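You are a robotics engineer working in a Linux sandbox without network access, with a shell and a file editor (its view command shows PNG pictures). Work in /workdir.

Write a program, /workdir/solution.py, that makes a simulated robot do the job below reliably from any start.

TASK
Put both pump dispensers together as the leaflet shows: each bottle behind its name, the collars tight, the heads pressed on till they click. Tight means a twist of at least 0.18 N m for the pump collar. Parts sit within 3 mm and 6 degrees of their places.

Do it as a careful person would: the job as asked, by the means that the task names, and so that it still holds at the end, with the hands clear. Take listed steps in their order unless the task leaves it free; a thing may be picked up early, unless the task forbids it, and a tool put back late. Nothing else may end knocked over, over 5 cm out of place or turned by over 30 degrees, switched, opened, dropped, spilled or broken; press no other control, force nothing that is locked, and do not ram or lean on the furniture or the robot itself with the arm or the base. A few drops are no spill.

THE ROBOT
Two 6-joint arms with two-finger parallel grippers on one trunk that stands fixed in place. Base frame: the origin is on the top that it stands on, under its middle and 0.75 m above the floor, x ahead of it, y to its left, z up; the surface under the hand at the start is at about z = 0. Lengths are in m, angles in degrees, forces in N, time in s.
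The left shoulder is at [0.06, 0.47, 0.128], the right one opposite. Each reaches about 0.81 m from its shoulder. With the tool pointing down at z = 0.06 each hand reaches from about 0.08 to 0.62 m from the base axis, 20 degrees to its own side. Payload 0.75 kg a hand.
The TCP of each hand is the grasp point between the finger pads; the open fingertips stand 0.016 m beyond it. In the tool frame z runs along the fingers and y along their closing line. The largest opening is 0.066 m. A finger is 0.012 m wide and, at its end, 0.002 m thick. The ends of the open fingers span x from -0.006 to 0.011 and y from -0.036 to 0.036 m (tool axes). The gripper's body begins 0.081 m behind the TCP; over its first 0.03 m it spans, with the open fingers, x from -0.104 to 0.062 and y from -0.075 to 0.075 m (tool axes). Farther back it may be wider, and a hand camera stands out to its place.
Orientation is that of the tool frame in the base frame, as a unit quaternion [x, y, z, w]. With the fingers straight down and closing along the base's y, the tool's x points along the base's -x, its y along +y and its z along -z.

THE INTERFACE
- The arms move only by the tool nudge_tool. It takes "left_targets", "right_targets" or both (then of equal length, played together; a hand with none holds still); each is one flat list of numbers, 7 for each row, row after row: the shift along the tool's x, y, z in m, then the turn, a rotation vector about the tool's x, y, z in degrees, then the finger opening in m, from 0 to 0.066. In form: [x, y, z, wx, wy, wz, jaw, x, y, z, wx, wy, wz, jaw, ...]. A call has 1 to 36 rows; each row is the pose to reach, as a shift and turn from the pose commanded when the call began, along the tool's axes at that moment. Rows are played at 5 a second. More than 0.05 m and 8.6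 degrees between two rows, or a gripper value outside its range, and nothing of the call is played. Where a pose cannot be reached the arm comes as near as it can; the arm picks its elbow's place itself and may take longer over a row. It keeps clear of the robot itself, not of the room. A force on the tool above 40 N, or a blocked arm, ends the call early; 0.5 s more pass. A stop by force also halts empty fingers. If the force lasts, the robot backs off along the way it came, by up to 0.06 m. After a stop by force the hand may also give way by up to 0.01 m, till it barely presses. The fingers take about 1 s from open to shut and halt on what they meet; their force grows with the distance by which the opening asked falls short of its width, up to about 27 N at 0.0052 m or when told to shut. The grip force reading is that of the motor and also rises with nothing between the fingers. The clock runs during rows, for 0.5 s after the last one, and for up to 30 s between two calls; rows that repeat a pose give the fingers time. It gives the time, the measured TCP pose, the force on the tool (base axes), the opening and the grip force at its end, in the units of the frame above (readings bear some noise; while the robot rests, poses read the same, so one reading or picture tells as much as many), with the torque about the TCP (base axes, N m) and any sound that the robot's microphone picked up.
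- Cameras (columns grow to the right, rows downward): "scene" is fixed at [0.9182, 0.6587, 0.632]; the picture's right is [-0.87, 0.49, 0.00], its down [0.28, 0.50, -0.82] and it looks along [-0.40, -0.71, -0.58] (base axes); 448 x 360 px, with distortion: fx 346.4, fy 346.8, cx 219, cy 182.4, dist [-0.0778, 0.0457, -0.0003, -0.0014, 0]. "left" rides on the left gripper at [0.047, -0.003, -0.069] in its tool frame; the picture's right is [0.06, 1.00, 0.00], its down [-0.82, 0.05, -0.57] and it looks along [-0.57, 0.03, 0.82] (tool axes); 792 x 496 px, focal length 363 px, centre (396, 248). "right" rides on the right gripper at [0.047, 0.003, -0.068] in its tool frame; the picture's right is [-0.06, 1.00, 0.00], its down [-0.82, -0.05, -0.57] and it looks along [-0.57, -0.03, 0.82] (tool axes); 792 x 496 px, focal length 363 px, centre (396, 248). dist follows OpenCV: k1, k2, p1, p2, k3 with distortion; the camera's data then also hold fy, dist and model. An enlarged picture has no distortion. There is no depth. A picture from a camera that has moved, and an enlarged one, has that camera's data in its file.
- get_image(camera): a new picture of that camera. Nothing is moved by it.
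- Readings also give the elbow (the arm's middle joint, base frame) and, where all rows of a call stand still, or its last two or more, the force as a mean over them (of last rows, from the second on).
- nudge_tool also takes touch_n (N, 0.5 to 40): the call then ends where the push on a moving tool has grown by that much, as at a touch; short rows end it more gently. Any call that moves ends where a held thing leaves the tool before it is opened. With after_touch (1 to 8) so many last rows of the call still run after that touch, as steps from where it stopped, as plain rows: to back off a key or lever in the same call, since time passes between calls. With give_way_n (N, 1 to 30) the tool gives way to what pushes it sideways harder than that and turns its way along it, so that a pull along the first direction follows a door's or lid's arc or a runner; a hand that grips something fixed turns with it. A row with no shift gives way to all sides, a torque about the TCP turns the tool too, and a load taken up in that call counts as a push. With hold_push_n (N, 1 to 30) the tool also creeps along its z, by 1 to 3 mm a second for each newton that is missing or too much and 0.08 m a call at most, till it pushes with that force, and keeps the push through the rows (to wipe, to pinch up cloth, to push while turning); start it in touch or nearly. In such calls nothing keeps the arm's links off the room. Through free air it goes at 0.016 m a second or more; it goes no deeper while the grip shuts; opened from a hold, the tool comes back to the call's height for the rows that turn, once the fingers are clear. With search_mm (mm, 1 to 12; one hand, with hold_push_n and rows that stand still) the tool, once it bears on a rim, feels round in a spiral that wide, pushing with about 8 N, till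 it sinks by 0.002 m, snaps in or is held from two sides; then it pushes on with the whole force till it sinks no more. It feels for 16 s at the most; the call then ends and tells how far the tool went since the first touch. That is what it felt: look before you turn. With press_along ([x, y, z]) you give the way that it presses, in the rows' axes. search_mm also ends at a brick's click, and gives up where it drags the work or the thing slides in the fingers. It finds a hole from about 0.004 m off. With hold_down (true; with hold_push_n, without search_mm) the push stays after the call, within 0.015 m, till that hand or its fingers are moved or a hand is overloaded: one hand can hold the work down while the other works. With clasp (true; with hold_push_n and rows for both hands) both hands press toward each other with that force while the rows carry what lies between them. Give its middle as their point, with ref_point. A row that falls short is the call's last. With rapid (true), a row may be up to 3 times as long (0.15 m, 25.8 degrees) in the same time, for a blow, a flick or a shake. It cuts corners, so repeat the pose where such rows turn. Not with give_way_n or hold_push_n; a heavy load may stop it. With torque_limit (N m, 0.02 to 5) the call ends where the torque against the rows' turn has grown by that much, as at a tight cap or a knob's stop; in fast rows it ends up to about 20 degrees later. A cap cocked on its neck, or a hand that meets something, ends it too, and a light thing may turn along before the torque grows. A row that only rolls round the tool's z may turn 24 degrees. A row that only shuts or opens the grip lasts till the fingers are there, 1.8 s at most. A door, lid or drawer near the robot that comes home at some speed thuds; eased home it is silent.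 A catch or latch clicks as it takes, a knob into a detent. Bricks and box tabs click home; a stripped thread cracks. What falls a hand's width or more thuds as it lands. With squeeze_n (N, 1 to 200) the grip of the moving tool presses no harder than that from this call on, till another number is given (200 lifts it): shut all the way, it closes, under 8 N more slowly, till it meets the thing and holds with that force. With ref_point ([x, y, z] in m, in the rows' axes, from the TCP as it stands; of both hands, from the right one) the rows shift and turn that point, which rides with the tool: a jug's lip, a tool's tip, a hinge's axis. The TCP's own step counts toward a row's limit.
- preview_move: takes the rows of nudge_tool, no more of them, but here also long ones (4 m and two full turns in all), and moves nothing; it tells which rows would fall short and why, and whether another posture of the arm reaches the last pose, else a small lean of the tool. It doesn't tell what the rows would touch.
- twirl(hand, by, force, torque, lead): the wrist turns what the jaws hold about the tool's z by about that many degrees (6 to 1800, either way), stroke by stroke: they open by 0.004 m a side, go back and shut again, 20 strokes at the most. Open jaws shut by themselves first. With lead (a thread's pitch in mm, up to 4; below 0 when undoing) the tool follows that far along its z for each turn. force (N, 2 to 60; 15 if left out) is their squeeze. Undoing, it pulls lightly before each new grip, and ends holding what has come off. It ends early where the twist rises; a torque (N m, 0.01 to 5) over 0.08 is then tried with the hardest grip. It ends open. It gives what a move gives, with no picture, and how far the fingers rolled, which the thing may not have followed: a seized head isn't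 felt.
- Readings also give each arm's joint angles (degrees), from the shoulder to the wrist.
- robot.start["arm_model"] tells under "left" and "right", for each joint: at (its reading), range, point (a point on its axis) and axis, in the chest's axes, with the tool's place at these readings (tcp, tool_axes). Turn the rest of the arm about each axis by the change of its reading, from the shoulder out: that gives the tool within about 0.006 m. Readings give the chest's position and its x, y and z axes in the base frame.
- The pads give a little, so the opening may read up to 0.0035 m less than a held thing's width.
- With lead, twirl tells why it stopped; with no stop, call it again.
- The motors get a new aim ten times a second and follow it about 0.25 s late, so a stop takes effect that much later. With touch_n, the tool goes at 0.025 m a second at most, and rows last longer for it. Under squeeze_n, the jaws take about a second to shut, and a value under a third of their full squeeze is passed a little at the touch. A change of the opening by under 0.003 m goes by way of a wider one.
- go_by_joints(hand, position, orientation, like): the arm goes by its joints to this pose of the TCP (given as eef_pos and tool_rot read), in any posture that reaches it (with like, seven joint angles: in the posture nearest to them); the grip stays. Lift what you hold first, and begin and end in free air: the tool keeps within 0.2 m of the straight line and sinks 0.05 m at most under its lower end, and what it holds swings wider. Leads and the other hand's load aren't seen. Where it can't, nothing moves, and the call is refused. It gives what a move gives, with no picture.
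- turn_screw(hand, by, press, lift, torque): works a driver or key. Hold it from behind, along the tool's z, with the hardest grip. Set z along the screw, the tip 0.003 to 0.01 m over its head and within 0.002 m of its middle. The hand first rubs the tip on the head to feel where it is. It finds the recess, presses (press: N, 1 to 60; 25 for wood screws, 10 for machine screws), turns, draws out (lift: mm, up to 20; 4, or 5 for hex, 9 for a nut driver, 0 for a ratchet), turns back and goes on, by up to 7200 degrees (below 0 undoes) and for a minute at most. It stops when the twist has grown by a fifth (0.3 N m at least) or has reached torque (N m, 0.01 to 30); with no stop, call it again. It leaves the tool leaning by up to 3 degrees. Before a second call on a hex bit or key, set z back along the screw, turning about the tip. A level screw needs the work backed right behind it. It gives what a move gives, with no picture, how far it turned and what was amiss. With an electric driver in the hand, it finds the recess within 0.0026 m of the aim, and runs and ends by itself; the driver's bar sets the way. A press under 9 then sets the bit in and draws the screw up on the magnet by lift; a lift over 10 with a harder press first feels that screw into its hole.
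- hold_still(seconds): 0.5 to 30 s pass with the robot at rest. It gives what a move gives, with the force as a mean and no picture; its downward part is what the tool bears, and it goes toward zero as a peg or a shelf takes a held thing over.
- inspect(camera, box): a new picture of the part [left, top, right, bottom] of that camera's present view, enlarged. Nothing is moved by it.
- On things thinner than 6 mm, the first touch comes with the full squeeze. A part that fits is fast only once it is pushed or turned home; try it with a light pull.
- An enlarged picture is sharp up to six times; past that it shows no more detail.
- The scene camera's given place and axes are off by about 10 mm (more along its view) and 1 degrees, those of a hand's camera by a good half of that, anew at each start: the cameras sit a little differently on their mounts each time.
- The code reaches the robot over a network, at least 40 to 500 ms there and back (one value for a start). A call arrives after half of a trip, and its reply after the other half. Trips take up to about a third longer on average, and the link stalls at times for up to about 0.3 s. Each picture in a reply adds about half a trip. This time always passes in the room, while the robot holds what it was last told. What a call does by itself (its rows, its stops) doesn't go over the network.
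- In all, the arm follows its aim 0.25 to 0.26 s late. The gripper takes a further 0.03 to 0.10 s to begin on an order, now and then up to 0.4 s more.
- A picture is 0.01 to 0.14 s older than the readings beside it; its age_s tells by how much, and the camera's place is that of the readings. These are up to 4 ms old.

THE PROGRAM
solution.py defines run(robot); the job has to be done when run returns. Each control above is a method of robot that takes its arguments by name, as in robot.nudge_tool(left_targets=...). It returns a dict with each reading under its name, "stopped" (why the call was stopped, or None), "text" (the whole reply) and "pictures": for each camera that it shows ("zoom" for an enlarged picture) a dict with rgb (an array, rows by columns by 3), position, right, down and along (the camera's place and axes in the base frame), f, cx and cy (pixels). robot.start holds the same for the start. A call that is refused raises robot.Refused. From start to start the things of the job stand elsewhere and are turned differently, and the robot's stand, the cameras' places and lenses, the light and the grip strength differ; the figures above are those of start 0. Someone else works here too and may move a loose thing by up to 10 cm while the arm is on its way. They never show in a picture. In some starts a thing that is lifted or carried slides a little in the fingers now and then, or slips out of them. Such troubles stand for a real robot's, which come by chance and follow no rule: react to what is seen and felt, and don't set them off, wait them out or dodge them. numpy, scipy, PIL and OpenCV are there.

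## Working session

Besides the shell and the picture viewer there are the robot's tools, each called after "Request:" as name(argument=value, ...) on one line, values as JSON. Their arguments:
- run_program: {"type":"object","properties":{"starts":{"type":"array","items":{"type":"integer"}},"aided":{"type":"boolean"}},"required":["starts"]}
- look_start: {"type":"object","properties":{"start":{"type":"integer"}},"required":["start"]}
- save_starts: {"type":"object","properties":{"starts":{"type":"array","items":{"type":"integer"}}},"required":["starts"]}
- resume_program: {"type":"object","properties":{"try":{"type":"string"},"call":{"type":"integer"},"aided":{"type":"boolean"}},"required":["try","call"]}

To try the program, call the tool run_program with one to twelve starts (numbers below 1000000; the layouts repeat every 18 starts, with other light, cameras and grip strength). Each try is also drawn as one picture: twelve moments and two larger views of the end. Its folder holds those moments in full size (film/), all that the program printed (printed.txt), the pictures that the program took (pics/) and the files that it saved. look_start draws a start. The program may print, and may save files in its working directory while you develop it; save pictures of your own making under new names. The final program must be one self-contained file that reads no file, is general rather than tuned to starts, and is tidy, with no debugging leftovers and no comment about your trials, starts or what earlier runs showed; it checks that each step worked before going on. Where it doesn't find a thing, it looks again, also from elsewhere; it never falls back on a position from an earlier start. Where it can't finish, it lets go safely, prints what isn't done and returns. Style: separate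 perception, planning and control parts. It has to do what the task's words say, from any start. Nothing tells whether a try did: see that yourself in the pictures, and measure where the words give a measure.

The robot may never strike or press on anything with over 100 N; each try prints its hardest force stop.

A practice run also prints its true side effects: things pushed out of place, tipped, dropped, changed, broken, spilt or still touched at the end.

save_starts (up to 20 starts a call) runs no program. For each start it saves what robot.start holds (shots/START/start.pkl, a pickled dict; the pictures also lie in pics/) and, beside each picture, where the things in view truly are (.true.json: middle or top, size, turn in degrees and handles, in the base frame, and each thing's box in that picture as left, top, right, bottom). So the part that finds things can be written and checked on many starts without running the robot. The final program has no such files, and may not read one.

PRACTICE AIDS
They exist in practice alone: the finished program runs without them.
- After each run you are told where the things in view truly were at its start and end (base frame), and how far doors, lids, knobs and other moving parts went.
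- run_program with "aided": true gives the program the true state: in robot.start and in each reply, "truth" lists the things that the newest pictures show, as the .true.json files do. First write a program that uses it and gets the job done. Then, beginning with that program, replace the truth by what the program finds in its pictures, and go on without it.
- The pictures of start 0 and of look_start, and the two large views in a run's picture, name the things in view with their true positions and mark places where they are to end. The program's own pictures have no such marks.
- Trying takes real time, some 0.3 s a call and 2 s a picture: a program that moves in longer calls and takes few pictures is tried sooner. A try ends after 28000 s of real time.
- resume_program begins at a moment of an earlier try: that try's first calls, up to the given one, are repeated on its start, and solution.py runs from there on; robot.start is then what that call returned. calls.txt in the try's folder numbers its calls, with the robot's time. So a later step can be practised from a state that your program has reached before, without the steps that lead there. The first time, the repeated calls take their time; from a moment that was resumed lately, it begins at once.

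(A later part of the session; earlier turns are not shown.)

Request:
run_program(starts=[126,127,128,129,130,131,132,133,134,135,136,137])

```text
start 126: the program ran to its end; ended at 1396 s after 714 calls; force stops 0; side effects: none; picture: runs/034_start126/film.png
truly, at the start (base frame, m): dispenser holder middle [0.451, 0.005, 0.019], turned 75.0 degrees; soap bottle middle [0.45, -0.352, 0.06], turned 92.0 degrees; neck seal middle [0.437, -0.252, 0.013], turned -88.0 degrees; pump barrel middle [0.535, -0.349, 0.062], turned -88.0 degrees; valve ball middle [0.507, -0.25, 0.027], turned -88.0 degrees; pump spring middle [0.582, -0.247, 0.021], turned -88.0 degrees; pump piston middle [0.605, -0.347, 0.03], turned -88.0 degrees; hand rub bottle middle [0.415, 0.294, 0.06], turned 96.0 degrees; neck seal middle [0.416, 0.194, 0.013], turned -84.0 degrees; pump barrel middle [0.499, 0.304, 0.062], turned -84.0 degrees; pump spring middle [0.56, 0.21, 0.021], turned -84.0 degrees; pump piston middle [0.569, 0.312, 0.03], turned -84.0 degrees; pump collar middle [0.664, -0.245, 0.022], turned -88.0 degrees; pump head middle [0.679, -0.344, 0.019], turned 92.0 degrees; pump collar middle [0.641, 0.219, 0.022], turned -84.0 degrees; pump head middle [0.642, 0.32, 0.019], turned 96.0 degrees
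truly, at the end (base frame, m): dispenser holder middle [0.454, -0.013, 0.019], turned 89.0 degrees; soap bottle middle [0.455, -0.059, 0.064], turned 90.0 degrees; pump piston middle [0.455, -0.059, 0.139], turned -15.0 degrees; hand rub bottle middle [0.455, 0.033, 0.064], turned 89.0 degrees; neck seal middle [0.456, 0.032, 0.115], turned -91.0 degrees; valve ball middle [0.457, 0.032, 0.085], turned -110.0 degrees; pump piston middle [0.455, 0.033, 0.139], turned -34.0 degrees; pump collar middle [0.455, -0.059, 0.119], turned -73.0 degrees; pump head middle [0.471, -0.059, 0.163], turned 91.0 degrees; pump collar middle [0.455, 0.033, 0.119], turned -61.0 degrees; pump head middle [0.47, 0.034, 0.163], turned 90.0 degrees; hand rub pump board middle [0.524, 0.256, 0.042], turned 96.0 degrees; soap pump board middle [0.554, -0.298, 0.042], turned 92.0 degrees; napkin middle [0.383, -0.464, 0.02], its own corners [[0.359, -0.443, 0.001], [0.495, -0.436, 0.02], [0.465, -0.482, 0.064], [0.242, -0.484, 0.006]], 21% lying open; checked towel middle [0.346, 0.5, 0.023], its own corners [[0.341, 0.494, 0.001], [0.275, 0.428, 0.006], [0.381, 0.494, 0.03], [0.477, 0.477, 0.001]], 20% lying open; dispenser leaflet middle [0.214, 0.009, 0.133], turned 97.0 degrees

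start 127: the program ran to its end; ended at 1657 s after 897 calls; force stops 0; side effects: none; picture: runs/034_start127/film.png
truly, at the start (base frame, m): dispenser holder middle [0.43, 0.028, 0.019], turned 115.0 degrees; soap bottle middle [0.435, -0.316, 0.06], turned 86.0 degrees; neck seal middle [0.432, -0.216, 0.013], turned -94.0 degrees; pump barrel middle [0.52, -0.322, 0.062], turned -94.0 degrees; pump spring middle [0.577, -0.226, 0.021], turned -94.0 degrees; pump piston middle [0.59, -0.327, 0.03], turned -94.0 degrees; hand rub bottle middle [0.447, 0.366, 0.06], turned 92.0 degrees; neck seal middle [0.44, 0.266, 0.013], turned -88.0 degrees; pump barrel middle [0.532, 0.369, 0.062], turned -88.0 degrees; pump spring middle [0.585, 0.27, 0.021], turned -88.0 degrees; pump piston middle [0.602, 0.371, 0.03], turned -88.0 degrees; pump collar middle [0.659, -0.232, 0.022], turned -94.0 degrees; pump head middle [0.663, -0.332, 0.019], turned 86.0 degrees; pump collar middle [0.667, 0.273, 0.022], turned -88.0 degrees; pump head middle [0.676, 0.373, 0.019], turned 92.0 degrees; dispenser leaflet middle [0.189, -0.069, 0.133], turned 83.0 degrees
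truly, at the end (base frame, m): dispenser holder middle [0.429, 0.019, 0.019], turned 104.0 degrees; soap bottle middle [0.44, -0.026, 0.064], turned 104.0 degrees; neck seal middle [0.44, -0.026, 0.115], turned -76.0 degrees; valve ball middle [0.44, -0.027, 0.085], turned -124.0 degrees; pump piston middle [0.44, -0.026, 0.139], turned -127.0 degrees; hand rub bottle middle [0.419, 0.063, 0.064], turned 103.0 degrees; neck seal middle [0.419, 0.063, 0.115], turned -99.0 degrees; pump piston middle [0.42, 0.064, 0.139], turned -153.0 degrees; pump collar middle [0.44, -0.026, 0.119], turned -67.0 degrees; pump head middle [0.455, -0.023, 0.163], turned 103.0 degrees; pump collar middle [0.419, 0.063, 0.119], turned -118.0 degrees; pump head middle [0.435, 0.067, 0.162], turned 103.0 degrees; soap pump board middle [0.543, -0.274, 0.042], turned 86.0 degrees; hand rub pump board middle [0.553, 0.319, 0.042], turned 92.0 degrees; napkin middle [0.383, -0.464, 0.02], its own corners [[0.359, -0.443, 0.001], [0.495, -0.436, 0.02], [0.465, -0.482, 0.064], [0.242, -0.484, 0.006]], 21% lying open; checked towel middle [0.346, 0.5, 0.023], its own corners [[0.341, 0.494, 0.001], [0.275, 0.428, 0.006], [0.381, 0.494, 0.03], [0.477, 0.477, 0.001]], 20% lying open

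start 128: the program ran to its end; ended at 1524 s after 916 calls; force stops 0; side effects: none; picture: runs/034_start128/film.png
truly, at the start (base frame, m): dispenser holder middle [0.558, -0.02, 0.019], turned 123.0 degrees; soap bottle middle [0.452, -0.347, 0.06], turned 100.0 degrees; neck seal middle [0.425, -0.25, 0.013], turned -80.0 degrees; pump barrel middle [0.536, -0.332, 0.062], turned -80.0 degrees; pump spring middle [0.568, -0.225, 0.021], turned -80.0 degrees; pump piston middle [0.605, -0.32, 0.03], turned -80.0 degrees; hand rub bottle middle [0.442, 0.315, 0.06], turned 93.0 degrees; neck seal middle [0.438, 0.215, 0.013], turned -87.0 degrees; pump barrel middle [0.527, 0.32, 0.062], turned -87.0 degrees; valve ball middle [0.508, 0.219, 0.027], turned -87.0 degrees; pump spring middle [0.583, 0.223, 0.021], turned -87.0 degrees; pump piston middle [0.597, 0.324, 0.03], turned -87.0 degrees; pump collar middle [0.649, -0.211, 0.022], turned -80.0 degrees; pump head middle [0.678, -0.307, 0.019], turned 100.0 degrees; pump collar middle [0.665, 0.228, 0.022], turned -87.0 degrees; pump head middle [0.671, 0.328, 0.019], turned 93.0 degrees
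truly, at the end (base frame, m): dispenser holder middle [0.538, -0.015, 0.019], turned 111.0 degrees; soap bottle middle [0.554, -0.059, 0.064], turned 113.0 degrees; valve ball middle [0.555, -0.059, 0.085], turned -44.0 degrees; pump piston middle [0.554, -0.059, 0.139], turned -59.0 degrees; hand rub bottle middle [0.522, 0.028, 0.064], turned 112.0 degrees; neck seal middle [0.522, 0.028, 0.115], turned -90.0 degrees; pump piston middle [0.523, 0.028, 0.139], turned -84.0 degrees; pump collar middle [0.554, -0.059, 0.119], turned -51.0 degrees; pump head middle [0.568, -0.053, 0.163], turned 111.0 degrees; pump collar middle [0.522, 0.028, 0.119], turned -109.0 degrees; pump head middle [0.537, 0.035, 0.164], turned 114.0 degrees; soap pump board middle [0.547, -0.28, 0.042], turned 100.0 degrees; hand rub pump board middle [0.55, 0.271, 0.042], turned 93.0 degrees; napkin middle [0.383, -0.464, 0.02], its own corners [[0.359, -0.443, 0.001], [0.495, -0.436, 0.02], [0.465, -0.482, 0.064], [0.242, -0.484, 0.006]], 21% lying open; checked towel middle [0.346, 0.5, 0.023], its own corners [[0.341, 0.494, 0.001], [0.275, 0.428, 0.006], [0.381, 0.494, 0.03], [0.477, 0.477, 0.001]], 20% lying open; dispenser leaflet middle [0.199, -0.015, 0.133], turned 93.0 degrees

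start 129: the program ran to its end; ended at 1460 s after 894 calls; force stops 0; side effects: none; picture: runs/034_start129/film.png
truly, at the start (base frame, m): dispenser holder middle [0.619, -0.003, 0.019], turned 108.0 degrees; soap bottle middle [0.447, -0.327, 0.06], turned 88.0 degrees; neck seal middle [0.441, -0.227, 0.013], turned -92.0 degrees; pump barrel middle [0.532, -0.33, 0.062], turned -92.0 degrees; pump spring middle [0.586, -0.232, 0.021], turned -92.0 degrees; pump piston middle [0.602, -0.333, 0.03], turned -92.0 degrees; hand rub bottle middle [0.447, 0.368, 0.06], turned 89.0 degrees; neck seal middle [0.436, 0.268, 0.013], turned -91.0 degrees; pump barrel middle [0.532, 0.367, 0.062], turned -91.0 degrees; valve ball middle [0.506, 0.267, 0.027], turned -91.0 degrees; pump spring middle [0.581, 0.266, 0.021], turned -91.0 degrees; pump piston middle [0.602, 0.366, 0.03], turned -91.0 degrees; pump collar middle [0.668, -0.235, 0.022], turned -92.0 degrees; pump head middle [0.676, -0.336, 0.019], turned 88.0 degrees; pump collar middle [0.663, 0.265, 0.022], turned -91.0 degrees; pump head middle [0.676, 0.365, 0.019], turned 89.0 degrees
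truly, at the end (base frame, m): dispenser holder middle [0.604, -0.001, 0.019], turned 95.0 degrees; soap bottle middle [0.608, -0.047, 0.064], turned 96.0 degrees; neck seal middle [0.608, -0.047, 0.115], turned -84.0 degrees; valve ball middle [0.609, -0.048, 0.085], turned -48.0 degrees; pump spring middle [0.608, -0.048, 0.104], turned -79.0 degrees; pump piston middle [0.609, -0.047, 0.139], turned -79.0 degrees; hand rub bottle middle [0.6, 0.044, 0.064], turned 95.0 degrees; pump piston middle [0.601, 0.044, 0.139], turned -169.0 degrees; pump collar middle [0.608, -0.047, 0.119], turned -76.0 degrees; pump head middle [0.624, -0.045, 0.163], turned 95.0 degrees; pump collar middle [0.6, 0.044, 0.119], turned -126.0 degrees; pump head middle [0.617, 0.046, 0.162], turned 97.0 degrees; hand rub pump board middle [0.551, 0.316, 0.042], turned 89.0 degrees; soap pump board middle [0.554, -0.281, 0.042], turned 88.0 degrees; napkin middle [0.383, -0.464, 0.02], its own corners [[0.359, -0.443, 0.001], [0.495, -0.436, 0.02], [0.465, -0.482, 0.064], [0.242, -0.484, 0.006]], 21% lying open; checked towel middle [0.346, 0.5, 0.023], its own corners [[0.341, 0.494, 0.001], [0.275, 0.428, 0.006], [0.381, 0.494, 0.03], [0.477, 0.477, 0.001]], 20% lying open

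start 130: the program ran to its end; ended at 1282 s after 767 calls; force stops 0; side effects: none; picture: runs/034_start130/film.png
truly, at the start (base frame, m): dispenser holder middle [0.532, 0.038, 0.019], turned 88.0 degrees; soap bottle middle [0.439, -0.333, 0.06], turned 92.0 degrees; neck seal middle [0.426, -0.234, 0.013], turned -88.0 degrees; pump barrel middle [0.524, -0.331, 0.062], turned -88.0 degrees; pump spring middle [0.571, -0.229, 0.021], turned -88.0 degrees; pump piston middle [0.594, -0.328, 0.03], turned -88.0 degrees; hand rub bottle middle [0.422, 0.336, 0.06], turned 89.0 degrees; neck seal middle [0.409, 0.236, 0.013], turned -91.0 degrees; pump barrel middle [0.507, 0.333, 0.062], turned -91.0 degrees; pump spring middle [0.554, 0.232, 0.021], turned -91.0 degrees; pump piston middle [0.577, 0.332, 0.03], turned -91.0 degrees; pump collar middle [0.653, -0.227, 0.022], turned -88.0 degrees; pump head middle [0.668, -0.326, 0.019], turned 92.0 degrees; pump collar middle [0.636, 0.23, 0.022], turned -91.0 degrees; pump head middle [0.651, 0.33, 0.019], turned 89.0 degrees; dispenser leaflet middle [0.218, -0.043, 0.133], turned 98.0 degrees
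truly, at the end (base frame, m): dispenser holder middle [0.518, 0.03, 0.019], turned 89.0 degrees; soap bottle middle [0.518, -0.016, 0.064], turned 89.0 degrees; neck seal middle [0.519, -0.016, 0.115], turned -91.0 degrees; valve ball middle [0.518, -0.016, 0.085], turned -74.0 degrees; pump piston middle [0.518, -0.016, 0.139], turned -11.0 degrees; hand rub bottle middle [0.519, 0.076, 0.064], turned 90.0 degrees; neck seal middle [0.52, 0.076, 0.115], turned -120.0 degrees; pump piston middle [0.52, 0.076, 0.139], turned -169.0 degrees; pump collar middle [0.518, -0.016, 0.119], turned -71.0 degrees; pump head middle [0.533, -0.017, 0.163], turned 88.0 degrees; pump collar middle [0.519, 0.076, 0.119], turned -130.0 degrees; pump head middle [0.537, 0.076, 0.162], turned 91.0 degrees; hand rub pump board middle [0.526, 0.283, 0.042], turned 89.0 degrees; soap pump board middle [0.543, -0.28, 0.042], turned 92.0 degrees; napkin middle [0.383, -0.464, 0.02], its own corners [[0.359, -0.443, 0.001], [0.495, -0.436, 0.02], [0.465, -0.482, 0.064], [0.242, -0.484, 0.006]], 21% lying open; checked towel middle [0.346, 0.5, 0.023], its own corners [[0.341, 0.494, 0.001], [0.275, 0.428, 0.006], [0.381, 0.494, 0.03], [0.477, 0.477, 0.001]], 20% lying open

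start 131: the program ran to its end; ended at 783 s after 446 calls; force stops 0; side effects: none; picture: runs/034_start131/film.png
truly, at the start (base frame, m): dispenser holder middle [0.445, -0.021, 0.019], turned 128.0 degrees; soap bottle middle [0.446, -0.34, 0.06], turned 91.0 degrees; neck seal middle [0.433, -0.24, 0.013], turned -89.0 degrees; pump barrel middle [0.531, -0.338, 0.062], turned -89.0 degrees; valve ball middle [0.503, -0.238, 0.027], turned -89.0 degrees; pump spring middle [0.578, -0.237, 0.021], turned -89.0 degrees; pump piston middle [0.6, -0.336, 0.03], turned -89.0 degrees; hand rub bottle middle [0.432, 0.285, 0.06], turned 105.0 degrees; neck seal middle [0.449, 0.186, 0.013], turned -75.0 degrees; pump barrel middle [0.514, 0.308, 0.062], turned -75.0 degrees; pump spring middle [0.589, 0.224, 0.021], turned -75.0 degrees; pump piston middle [0.582, 0.326, 0.03], turned -75.0 degrees; pump collar middle [0.66, -0.235, 0.022], turned -89.0 degrees; pump head middle [0.674, -0.334, 0.019], turned 91.0 degrees; pump collar middle [0.668, 0.246, 0.022], turned -75.0 degrees; pump head middle [0.653, 0.345, 0.019], turned 105.0 degrees
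truly, at the end (base frame, m): dispenser holder middle [0.456, -0.014, 0.019], turned 116.0 degrees; soap bottle middle [0.476, -0.055, 0.064], turned 117.0 degrees; neck seal middle [0.475, -0.055, 0.115], turned -32.0 degrees; pump barrel middle [0.475, -0.055, 0.076], turned -33.0 degrees; valve ball middle [0.475, -0.055, 0.085], turned -40.0 degrees; pump piston middle [0.6, -0.336, 0.03], turned -89.0 degrees; hand rub bottle middle [0.437, 0.027, 0.064], turned 116.0 degrees; neck seal middle [0.437, 0.027, 0.115], turned -72.0 degrees; pump barrel middle [0.437, 0.027, 0.076], turned -99.0 degrees; valve ball middle [0.437, 0.027, 0.085], turned -55.0 degrees; pump spring middle [0.582, 0.192, 0.015], turned 16.0 degrees; pump piston middle [0.58, 0.326, 0.03], turned -75.0 degrees; pump collar middle [0.66, -0.235, 0.022], turned -89.0 degrees; pump head middle [0.674, -0.334, 0.019], turned 91.0 degrees; pump collar middle [0.665, 0.248, 0.022], turned -75.0 degrees; pump head middle [0.652, 0.345, 0.019], turned 105.0 degrees
Gave up: the spring does not stay where it was seen.
Not done: fitting the right piston, fitting the right collar, fitting the right head, tightening the right collar, setting the right head straight, fitting the left spring, fitting the left piston, fitting the left collar, fitting the left head, tightening the left collar, setting the left head straight.

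start 132: the program ran to its end; ended at 1364 s after 714 calls; force stops 0; side effects: none; picture: runs/034_start132/film.png
truly, at the start (base frame, m): dispenser holder middle [0.432, 0.022, 0.019], turned 120.0 degrees; soap bottle middle [0.455, -0.352, 0.06], turned 91.0 degrees; neck seal middle [0.444, -0.252, 0.013], turned -89.0 degrees; pump barrel middle [0.54, -0.351, 0.062], turned -89.0 degrees; pump spring middle [0.589, -0.25, 0.021], turned -89.0 degrees; pump piston middle [0.61, -0.35, 0.03], turned -89.0 degrees; hand rub bottle middle [0.442, 0.326, 0.06], turned 89.0 degrees; neck seal middle [0.431, 0.226, 0.013], turned -91.0 degrees; pump barrel middle [0.527, 0.325, 0.062], turned -91.0 degrees; valve ball middle [0.501, 0.225, 0.027], turned -91.0 degrees; pump spring middle [0.576, 0.224, 0.021], turned -91.0 degrees; pump piston middle [0.597, 0.324, 0.03], turned -91.0 degrees; pump collar middle [0.671, -0.249, 0.022], turned -89.0 degrees; pump head middle [0.684, -0.349, 0.019], turned 91.0 degrees; pump collar middle [0.658, 0.223, 0.022], turned -91.0 degrees; pump head middle [0.671, 0.323, 0.019], turned 89.0 degrees
truly, at the end (base frame, m): dispenser holder middle [0.453, 0.0, 0.019], turned 106.0 degrees; soap bottle middle [0.465, -0.043, 0.064], turned 106.0 degrees; neck seal middle [0.466, -0.043, 0.115], turned -54.0 degrees; valve ball middle [0.465, -0.044, 0.085], turned -54.0 degrees; pump piston middle [0.465, -0.044, 0.139], turned 4.0 degrees; hand rub bottle middle [0.441, 0.044, 0.064], turned 106.0 degrees; neck seal middle [0.441, 0.045, 0.115], turned -96.0 degrees; pump piston middle [0.441, 0.044, 0.139], turned -95.0 degrees; pump collar middle [0.465, -0.043, 0.119], turned -55.0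 degrees; pump head middle [0.48, -0.039, 0.163], turned 106.0 degrees; pump collar middle [0.441, 0.044, 0.119], turned -117.0 degrees; pump head middle [0.455, 0.049, 0.163], turned 106.0 degrees; hand rub pump board middle [0.546, 0.275, 0.042], turned 89.0 degrees; soap pump board middle [0.559, -0.301, 0.042], turned 91.0 degrees; napkin middle [0.383, -0.464, 0.02], its own corners [[0.359, -0.443, 0.001], [0.495, -0.436, 0.02], [0.465, -0.482, 0.064], [0.242, -0.484, 0.006]], 21% lying open; checked towel middle [0.346, 0.5, 0.023], its own corners [[0.341, 0.494, 0.001], [0.275, 0.428, 0.006], [0.381, 0.494, 0.03], [0.477, 0.477, 0.001]], 20% lying open

start 133: the program ran to its end; ended at 1242 s after 770 calls; force stops 0; side effects: none; picture: runs/034_start133/film.png
truly, at the start (base frame, m): dispenser holder middle [0.493, 0.004, 0.019], turned 77.0 degrees; soap bottle middle [0.442, -0.321, 0.06], turned 89.0 degrees; neck seal middle [0.433, -0.221, 0.013], turned -91.0 degrees; pump barrel middle [0.527, -0.322, 0.062], turned -91.0 degrees; valve ball middle [0.503, -0.222, 0.027], turned -91.0 degrees; pump spring middle [0.578, -0.223, 0.021], turned -91.0 degrees; pump piston middle [0.597, -0.323, 0.03], turned -91.0 degrees; hand rub bottle middle [0.465, 0.375, 0.06], turned 90.0 degrees; neck seal middle [0.456, 0.275, 0.013], turned -90.0 degrees; pump barrel middle [0.55, 0.375, 0.062], turned -90.0 degrees; valve ball middle [0.526, 0.275, 0.027], turned -90.0 degrees; pump spring middle [0.601, 0.276, 0.021], turned -90.0 degrees; pump piston middle [0.62, 0.376, 0.03], turned -90.0 degrees; pump collar middle [0.66, -0.224, 0.022], turned -91.0 degrees; pump head middle [0.67, -0.324, 0.019], turned 89.0 degrees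; pump collar middle [0.683, 0.276, 0.022], turned -90.0 degrees
truly, at the end (base frame, m): dispenser holder middle [0.5, 0.034, 0.019], turned 87.0 degrees; soap bottle middle [0.497, -0.012, 0.064], turned 86.0 degrees; neck seal middle [0.497, -0.012, 0.115], turned -100.0 degrees; pump piston middle [0.498, -0.012, 0.139], turned -158.0 degrees; hand rub bottle middle [0.502, 0.08, 0.064], turned 88.0 degrees; pump piston middle [0.503, 0.079, 0.139], turned 178.0 degrees; pump collar middle [0.497, -0.012, 0.119], turned -86.0 degrees; pump head middle [0.514, -0.014, 0.162], turned 84.0 degrees; pump collar middle [0.502, 0.08, 0.119], turned -136.0 degrees; pump head middle [0.519, 0.078, 0.163], turned 86.0 degrees; soap pump board middle [0.547, -0.272, 0.042], turned 89.0 degrees; hand rub pump board middle [0.57, 0.326, 0.042], turned 90.0 degrees; napkin middle [0.383, -0.464, 0.02], its own corners [[0.359, -0.443, 0.001], [0.495, -0.436, 0.02], [0.465, -0.482, 0.064], [0.242, -0.484, 0.006]], 21% lying open; checked towel middle [0.346, 0.5, 0.023], its own corners [[0.341, 0.494, 0.001], [0.275, 0.428, 0.006], [0.38, 0.494, 0.03], [0.477, 0.478, 0.001]], 20% lying open; dispenser leaflet middle [0.207, -0.021, 0.133], turned 78.0 degrees

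start 134: the program ran to its end; ended at 468 s after 288 calls; force stops 0; side effects: pumps seal1 on the floor; picture: runs/034_start134/film.png
truly, at the start (base frame, m): dispenser holder middle [0.502, 0.001, 0.019], turned 84.0 degrees; soap bottle middle [0.452, -0.32, 0.06], turned 90.0 degrees; neck seal middle [0.442, -0.22, 0.013], turned -90.0 degrees; pump barrel middle [0.537, -0.321, 0.062], turned -90.0 degrees; valve ball middle [0.512, -0.22, 0.027], turned -90.0 degrees; pump spring middle [0.587, -0.221, 0.021], turned -90.0 degrees; pump piston middle [0.607, -0.321, 0.03], turned -90.0 degrees; hand rub bottle middle [0.427, 0.304, 0.06], turned 83.0 degrees; neck seal middle [0.405, 0.206, 0.013], turned -97.0 degrees; pump barrel middle [0.511, 0.294, 0.062], turned -97.0 degrees; valve ball middle [0.474, 0.197, 0.027], turned -97.0 degrees; pump spring middle [0.549, 0.188, 0.021], turned -97.0 degrees; pump piston middle [0.581, 0.285, 0.03], turned -97.0 degrees; pump collar middle [0.669, -0.221, 0.022], turned -90.0 degrees; pump head middle [0.68, -0.321, 0.019], turned 90.0 degrees; pump collar middle [0.63, 0.178, 0.022], turned -97.0 degrees
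truly, at the end (base frame, m): dispenser holder middle [0.488, -0.001, 0.019], turned 91.0 degrees; soap bottle middle [0.489, -0.046, 0.064], turned 90.0 degrees; neck seal middle [0.489, -0.047, 0.115], turned -23.0 degrees; pump barrel middle [0.537, -0.321, 0.062], turned -90.0 degrees; valve ball middle [0.512, -0.22, 0.027], turned -90.0 degrees; pump spring middle [0.587, -0.221, 0.021], turned -90.0 degrees; pump piston middle [0.607, -0.321, 0.03], turned -90.0 degrees; hand rub bottle middle [0.486, 0.044, 0.064], turned 91.0 degrees; pump barrel middle [0.511, 0.294, 0.062], turned -97.0 degrees; valve ball middle [0.474, 0.197, 0.027], turned -97.0 degrees; pump spring middle [0.549, 0.188, 0.021], turned -97.0 degrees; pump piston middle [0.581, 0.285, 0.03], turned -97.0 degrees; pump collar middle [0.669, -0.221, 0.022], turned -90.0 degrees; pump head middle [0.68, -0.321, 0.019], turned 90.0 degrees; pump collar middle [0.63, 0.178, 0.022], turned -97.0 degrees; pump head middle [0.654, 0.276, 0.019], turned 83.0 degrees
Gave up: the seal is not to be seen.
Not done: fitting the right barrel, fitting the right ball, fitting the right spring, fitting the right piston, fitting the right collar, fitting the right head, tightening the right collar, setting the right head straight, fitting the left seal, fitting the left barrel, fitting the left ball, fitting the left spring, fitting the left piston, fitting the left collar, fitting the left head, tightening the left collar, setting the left head straight.

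start 135: the program ran to its end; ended at 1215 s after 689 calls; force stops 0; side effects: none; picture: runs/034_start135/film.png
truly, at the start (base frame, m): dispenser holder middle [0.427, -0.011, 0.019], turned 64.0 degrees; soap bottle middle [0.458, -0.34, 0.06], turned 94.0 degrees; neck seal middle [0.442, -0.24, 0.013], turned -86.0 degrees; pump barrel middle [0.543, -0.334, 0.062], turned -86.0 degrees; valve ball middle [0.512, -0.236, 0.027], turned -86.0 degrees; pump spring middle [0.586, -0.231, 0.021], turned -86.0 degrees; pump piston middle [0.613, -0.33, 0.03], turned -86.0 degrees; hand rub bottle middle [0.443, 0.291, 0.06], turned 99.0 degrees; neck seal middle [0.45, 0.191, 0.013], turned -81.0 degrees; pump barrel middle [0.527, 0.305, 0.062], turned -80.0 degrees; pump spring middle [0.593, 0.215, 0.021], turned -81.0 degrees; pump piston middle [0.596, 0.317, 0.03], turned -81.0 degrees; pump collar middle [0.668, -0.226, 0.022], turned -86.0 degrees; pump head middle [0.686, -0.325, 0.019], turned 94.0 degrees; pump collar middle [0.674, 0.228, 0.022], turned -81.0 degrees; pump head middle [0.669, 0.329, 0.019], turned 99.0 degrees
truly, at the end (base frame, m): dispenser holder middle [0.438, 0.004, 0.019], turned 78.0 degrees; soap bottle middle [0.428, -0.041, 0.064], turned 168.0 degrees; hand rub bottle middle [0.447, 0.049, 0.064], turned 78.0 degrees; neck seal middle [0.447, 0.049, 0.115], turned -102.0 degrees; pump piston middle [0.448, 0.049, 0.139], turned -109.0 degrees; pump collar middle [0.428, -0.041, 0.119], turned -71.0 degrees; pump head middle [0.444, -0.045, 0.163], turned 78.0 degrees; pump collar middle [0.447, 0.049, 0.119], turned -124.0 degrees; pump head middle [0.463, 0.046, 0.163], turned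 78.0 degrees; soap pump board middle [0.56, -0.283, 0.042], turned 94.0 degrees; hand rub pump board middle [0.555, 0.259, 0.042], turned 100.0 degrees; napkin middle [0.383, -0.464, 0.02], its own corners [[0.359, -0.443, 0.001], [0.495, -0.436, 0.02], [0.465, -0.482, 0.064], [0.242, -0.484, 0.006]], 21% lying open; checked towel middle [0.346, 0.5, 0.023], its own corners [[0.341, 0.494, 0.001], [0.275, 0.428, 0.006], [0.381, 0.494, 0.03], [0.477, 0.477, 0.001]], 20% lying open; dispenser leaflet middle [0.189, -0.07, 0.133], turned 93.0 degrees

start 136: the program ran to its end; ended at 1282 s after 704 calls; force stops 0; side effects: none; picture: runs/034_start136/film.png
truly, at the start (base frame, m): dispenser holder middle [0.506, -0.009, 0.019], turned 76.0 degrees; soap bottle middle [0.436, -0.311, 0.06], turned 88.0 degrees; neck seal middle [0.431, -0.21, 0.013], turned -92.0 degrees; pump barrel middle [0.521, -0.314, 0.062], turned -92.0 degrees; valve ball middle [0.501, -0.213, 0.027], turned -92.0 degrees; pump spring middle [0.576, -0.216, 0.021], turned -92.0 degrees; pump piston middle [0.591, -0.317, 0.03], turned -92.0 degrees; hand rub bottle middle [0.437, 0.296, 0.06], turned 98.0 degrees; neck seal middle [0.441, 0.195, 0.013], turned -82.0 degrees; pump barrel middle [0.522, 0.307, 0.062], turned -82.0 degrees; valve ball middle [0.511, 0.205, 0.027], turned -82.0 degrees; pump spring middle [0.585, 0.215, 0.021], turned -82.0 degrees; pump piston middle [0.591, 0.317, 0.03], turned -82.0 degrees; pump collar middle [0.657, -0.22, 0.022], turned -92.0 degrees; pump head middle [0.665, -0.32, 0.019], turned 88.0 degrees; pump collar middle [0.666, 0.226, 0.022], turned -82.0 degrees
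truly, at the end (base frame, m): dispenser holder middle [0.489, -0.01, 0.019], turned 87.0 degrees; soap bottle middle [0.487, -0.056, 0.064], turned 86.0 degrees; neck seal middle [0.487, -0.056, 0.115], turned -95.0 degrees; valve ball middle [0.488, -0.057, 0.085], turned -40.0 degrees; pump piston middle [0.487, -0.056, 0.139], turned -78.0 degrees; hand rub bottle middle [0.491, 0.036, 0.064], turned 89.0 degrees; neck seal middle [0.491, 0.035, 0.115], turned -92.0 degrees; valve ball middle [0.491, 0.035, 0.085], turned -98.0 degrees; pump piston middle [0.491, 0.034, 0.139], turned -39.0 degrees; pump collar middle [0.487, -0.056, 0.119], turned -76.0 degrees; pump head middle [0.502, -0.057, 0.163], turned 88.0 degrees; pump collar middle [0.491, 0.036, 0.119], turned -115.0 degrees; pump head middle [0.507, 0.032, 0.163], turned 87.0 degrees; soap pump board middle [0.543, -0.265, 0.042], turned 88.0 degrees; hand rub pump board middle [0.548, 0.261, 0.042], turned 98.0 degrees; napkin middle [0.383, -0.464, 0.02], its own corners [[0.359, -0.443, 0.001], [0.495, -0.436, 0.02], [0.465, -0.482, 0.064], [0.242, -0.484, 0.006]], 21% lying open

start 137: the program ran to its end; ended at 1292 s after 756 calls; force stops 0; side effects: none; picture: runs/034_start137/film.png
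truly, at the start (base frame, m): dispenser holder middle [0.522, -0.065, 0.019], turned 88.0 degrees; soap bottle middle [0.449, -0.347, 0.06], turned 90.0 degrees; neck seal middle [0.439, -0.247, 0.013], turned -90.0 degrees; pump barrel middle [0.534, -0.347, 0.062], turned -90.0 degrees; valve ball middle [0.509, -0.247, 0.027], turned -90.0 degrees; pump spring middle [0.584, -0.247, 0.021], turned -90.0 degrees; pump piston middle [0.604, -0.347, 0.03], turned -90.0 degrees; hand rub bottle middle [0.417, 0.293, 0.06], turned 90.0 degrees; neck seal middle [0.407, 0.193, 0.013], turned -90.0 degrees; pump barrel middle [0.502, 0.293, 0.062], turned -90.0 degrees; valve ball middle [0.477, 0.193, 0.027], turned -90.0 degrees; pump spring middle [0.552, 0.193, 0.021], turned -90.0 degrees; pump piston middle [0.572, 0.293, 0.03], turned -90.0 degrees; pump collar middle [0.666, -0.247, 0.022], turned -90.0 degrees; pump head middle [0.678, -0.347, 0.019], turned 90.0 degrees; pump collar middle [0.634, 0.193, 0.022], turned -90.0 degrees
truly, at the end (base frame, m): dispenser holder middle [0.505, -0.051, 0.019], turned 92.0 degrees; soap bottle middle [0.507, -0.097, 0.064], turned 92.0 degrees; neck seal middle [0.507, -0.097, 0.115], turned -88.0 degrees; pump piston middle [0.507, -0.097, 0.139], turned -1.0 degrees; hand rub bottle middle [0.503, -0.005, 0.064], turned 92.0 degrees; neck seal middle [0.504, -0.005, 0.115], turned -119.0 degrees; valve ball middle [0.504, -0.004, 0.085], turned -104.0 degrees; pump piston middle [0.504, -0.004, 0.139], turned -107.0 degrees; pump collar middle [0.507, -0.097, 0.119], turned -68.0 degrees; pump head middle [0.523, -0.095, 0.163], turned 92.0 degrees; pump collar middle [0.503, -0.005, 0.119], turned -121.0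 degrees; pump head middle [0.519, -0.003, 0.163], turned 92.0 degrees; hand rub pump board middle [0.522, 0.243, 0.042], turned 90.0 degrees; soap pump board middle [0.554, -0.297, 0.042], turned 90.0 degrees; napkin middle [0.383, -0.464, 0.02], its own corners [[0.359, -0.443, 0.001], [0.495, -0.436, 0.02], [0.465, -0.482, 0.064], [0.242, -0.484, 0.006]], 21% lying open; checked towel middle [0.346, 0.5, 0.023], its own corners [[0.341, 0.494, 0.001], [0.275, 0.428, 0.006], [0.381, 0.494, 0.03], [0.477, 0.477, 0.001]], 20% lying open
```

```bash
cd /workdir/dev; python3 - 034 < seq.py; cd ../runs; grep -n -i "left the tool\|thud\|stopped" 034_start13[145]/calls.txt | grep -v torque | cut -c1-220 | head -20; head -5 034_start131/calls.txt | cut -c1-200; cat ../dev/seq.py
```

```text
126 r7 l7 r5 l1 z1               | r6 l6 r5 l5 r6 l6 r4 l4 r4 l4 r5 l5 r23 l26 r8 l8 r1 l1 r1 l1 r1 l1
127 r7 l7 r2 l2 r1 l1 z1         | r6 l6 r5 l5 r6 l6 r4 l4 r4 l4 r5 l5 r29 l20 r8 l8 r5 l1 r1 l1 r3 l1 r5 l1 r5 l1 r5 l1 r5 l1 r1 l1
128 r7 l7 r2 l2 r5 l1 z1         | r6 l6 r5 l5 r6 l6 r4 l4 r4 l4 r5 l5 r24 l20 r8 l8 r5 l1 r5 l1 r5 l1 r5 l1 r1 l3 r1 l1 r5 l1 r5 l1 r5 l1 r5 l1 r1 l1
129 r7 l7 r2 l2 r1 l1 z1         | r6 l6 r5 l5 r6 l6 r4 l4 r4 l4 r5 l5 r25 l21 r8 l8 r1 l5 r1 l3 r1 l1 r5 l5 r5 l1 r5 l1 r5 l1 r5 l1 r1 l1
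130 r7 l7 r2 l2 r1 l1 z1         | r6 l6 r5 l8 r6 l6 r4 l4 r4 l4 r5 l5 r25 l20 r8 l8 r1 l3 r1 l1 r5 l1 r1 l1
131 r7 l7 r5 l1 z1               | r6 l6 r8 l5 r6 l6 r4 l4 r4 l40 r3 l1
132 r7 l7 r2 l2 r1 l1 z1         | r6 l6 r5 l5 r6 l6 r4 l4 r4 l4 r5 l5 r21 l20 r8 l8 r1 l1 r3 l1 r5 l5 r1 l1
133 r7 l7 r5 l2 r1 l1 z1         | r6 l6 r5 l5 r6 l6 r4 l4 r4 l4 r5 l5 r30 l20 r8 l8 r1 l1 r3 l1 r1 l5 r1 l1
134 r7 l7 r5 l1 z1               | r6 l11 r8 l28 r3 l1
135 r7 l7 r2 l2 r1 l1 z1         | r6 l6 r5 l5 r6 l6 r4 l4 r4 l4 r5 l5 r22 l20 r8 l8 r1 l1 r1 l1 r1 l1
136 r7 l7 r5 l1 z1               | r6 l6 r5 l5 r6 l6 r4 l4 r4 l4 r5 l5 r22 l22 r8 l8 r1 l1 r3 l1 r1 l1
137 r7 l7 r5 l1 z1               | r6 l6 r5 l8 r6 l6 r4 l4 r4 l4 r5 l5 r22 l20 r8 l8 r1 l1 r3 l1 r1 l5 r1 l1
1 0.8 s go_by_joints
2 3.3 s nudge_tool
3 4.2 s go_by_joints
4 8.2 s nudge_tool
5 10.9 s nudge_tool
# seq.py RUN                 -> picture counts per step
# seq.py RUN start:idx:n ... -> sheet of the first n pictures of those groups
import glob,re,sys,cv2,numpy as np
def groups(d):
    P=sorted((int(m[1]),m[2],p) for p in glob.glob(d+'/pics/*.png') for m in [re.search(r'pics/(\d+)_(\w+)',p)])
    G=[]
    for n,s,p in P:
        if n==0: continue
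        if G and G[-1][0]==s[0]: G[-1][1].append(p)
        else: G.append([s[0],[p]])
    z=[g[0] for g in G].index('z') if any(g[0]=='z' for g in G) else -1
    return G[:z+1],G[z+1:]
if len(sys.argv)==2:
    for d in sorted(glob.glob('/workdir/runs/%s_*'%sys.argv[1])):
        a,b=groups(d); f=lambda G:' '.join('%s%d'%(s,len(p)) for s,p in G); print(d.split('start')[1],'%-28s'%f(a),'|',f(b))
else:
    ims=[]
    for a in sys.argv[2:]:
        s,i,n,*k=map(int,a.split(':')); P=groups('/workdir/runs/%s_start%d'%(sys.argv[1],s))[1][i][1][(k or [0])[0]:][:n]
        for p in P:
            im=np.uint8(255*(cv2.resize(cv2.imread(p),(360,225),interpolation=cv2.INTER_AREA)/255)**0.7); cv2.putText(im,'%d %s'%(s,p.split('/')[-1][:-4]),(4,16),0,0.5,(0,255,255),1); ims.append(im)
        while len(ims)%5: ims.append(0*ims[0])
    cv2.imwrite('/tmp/a.png',np.vstack([np.hstack(ims[i:i+5]) for i in range(0,len(ims),5)]))
```

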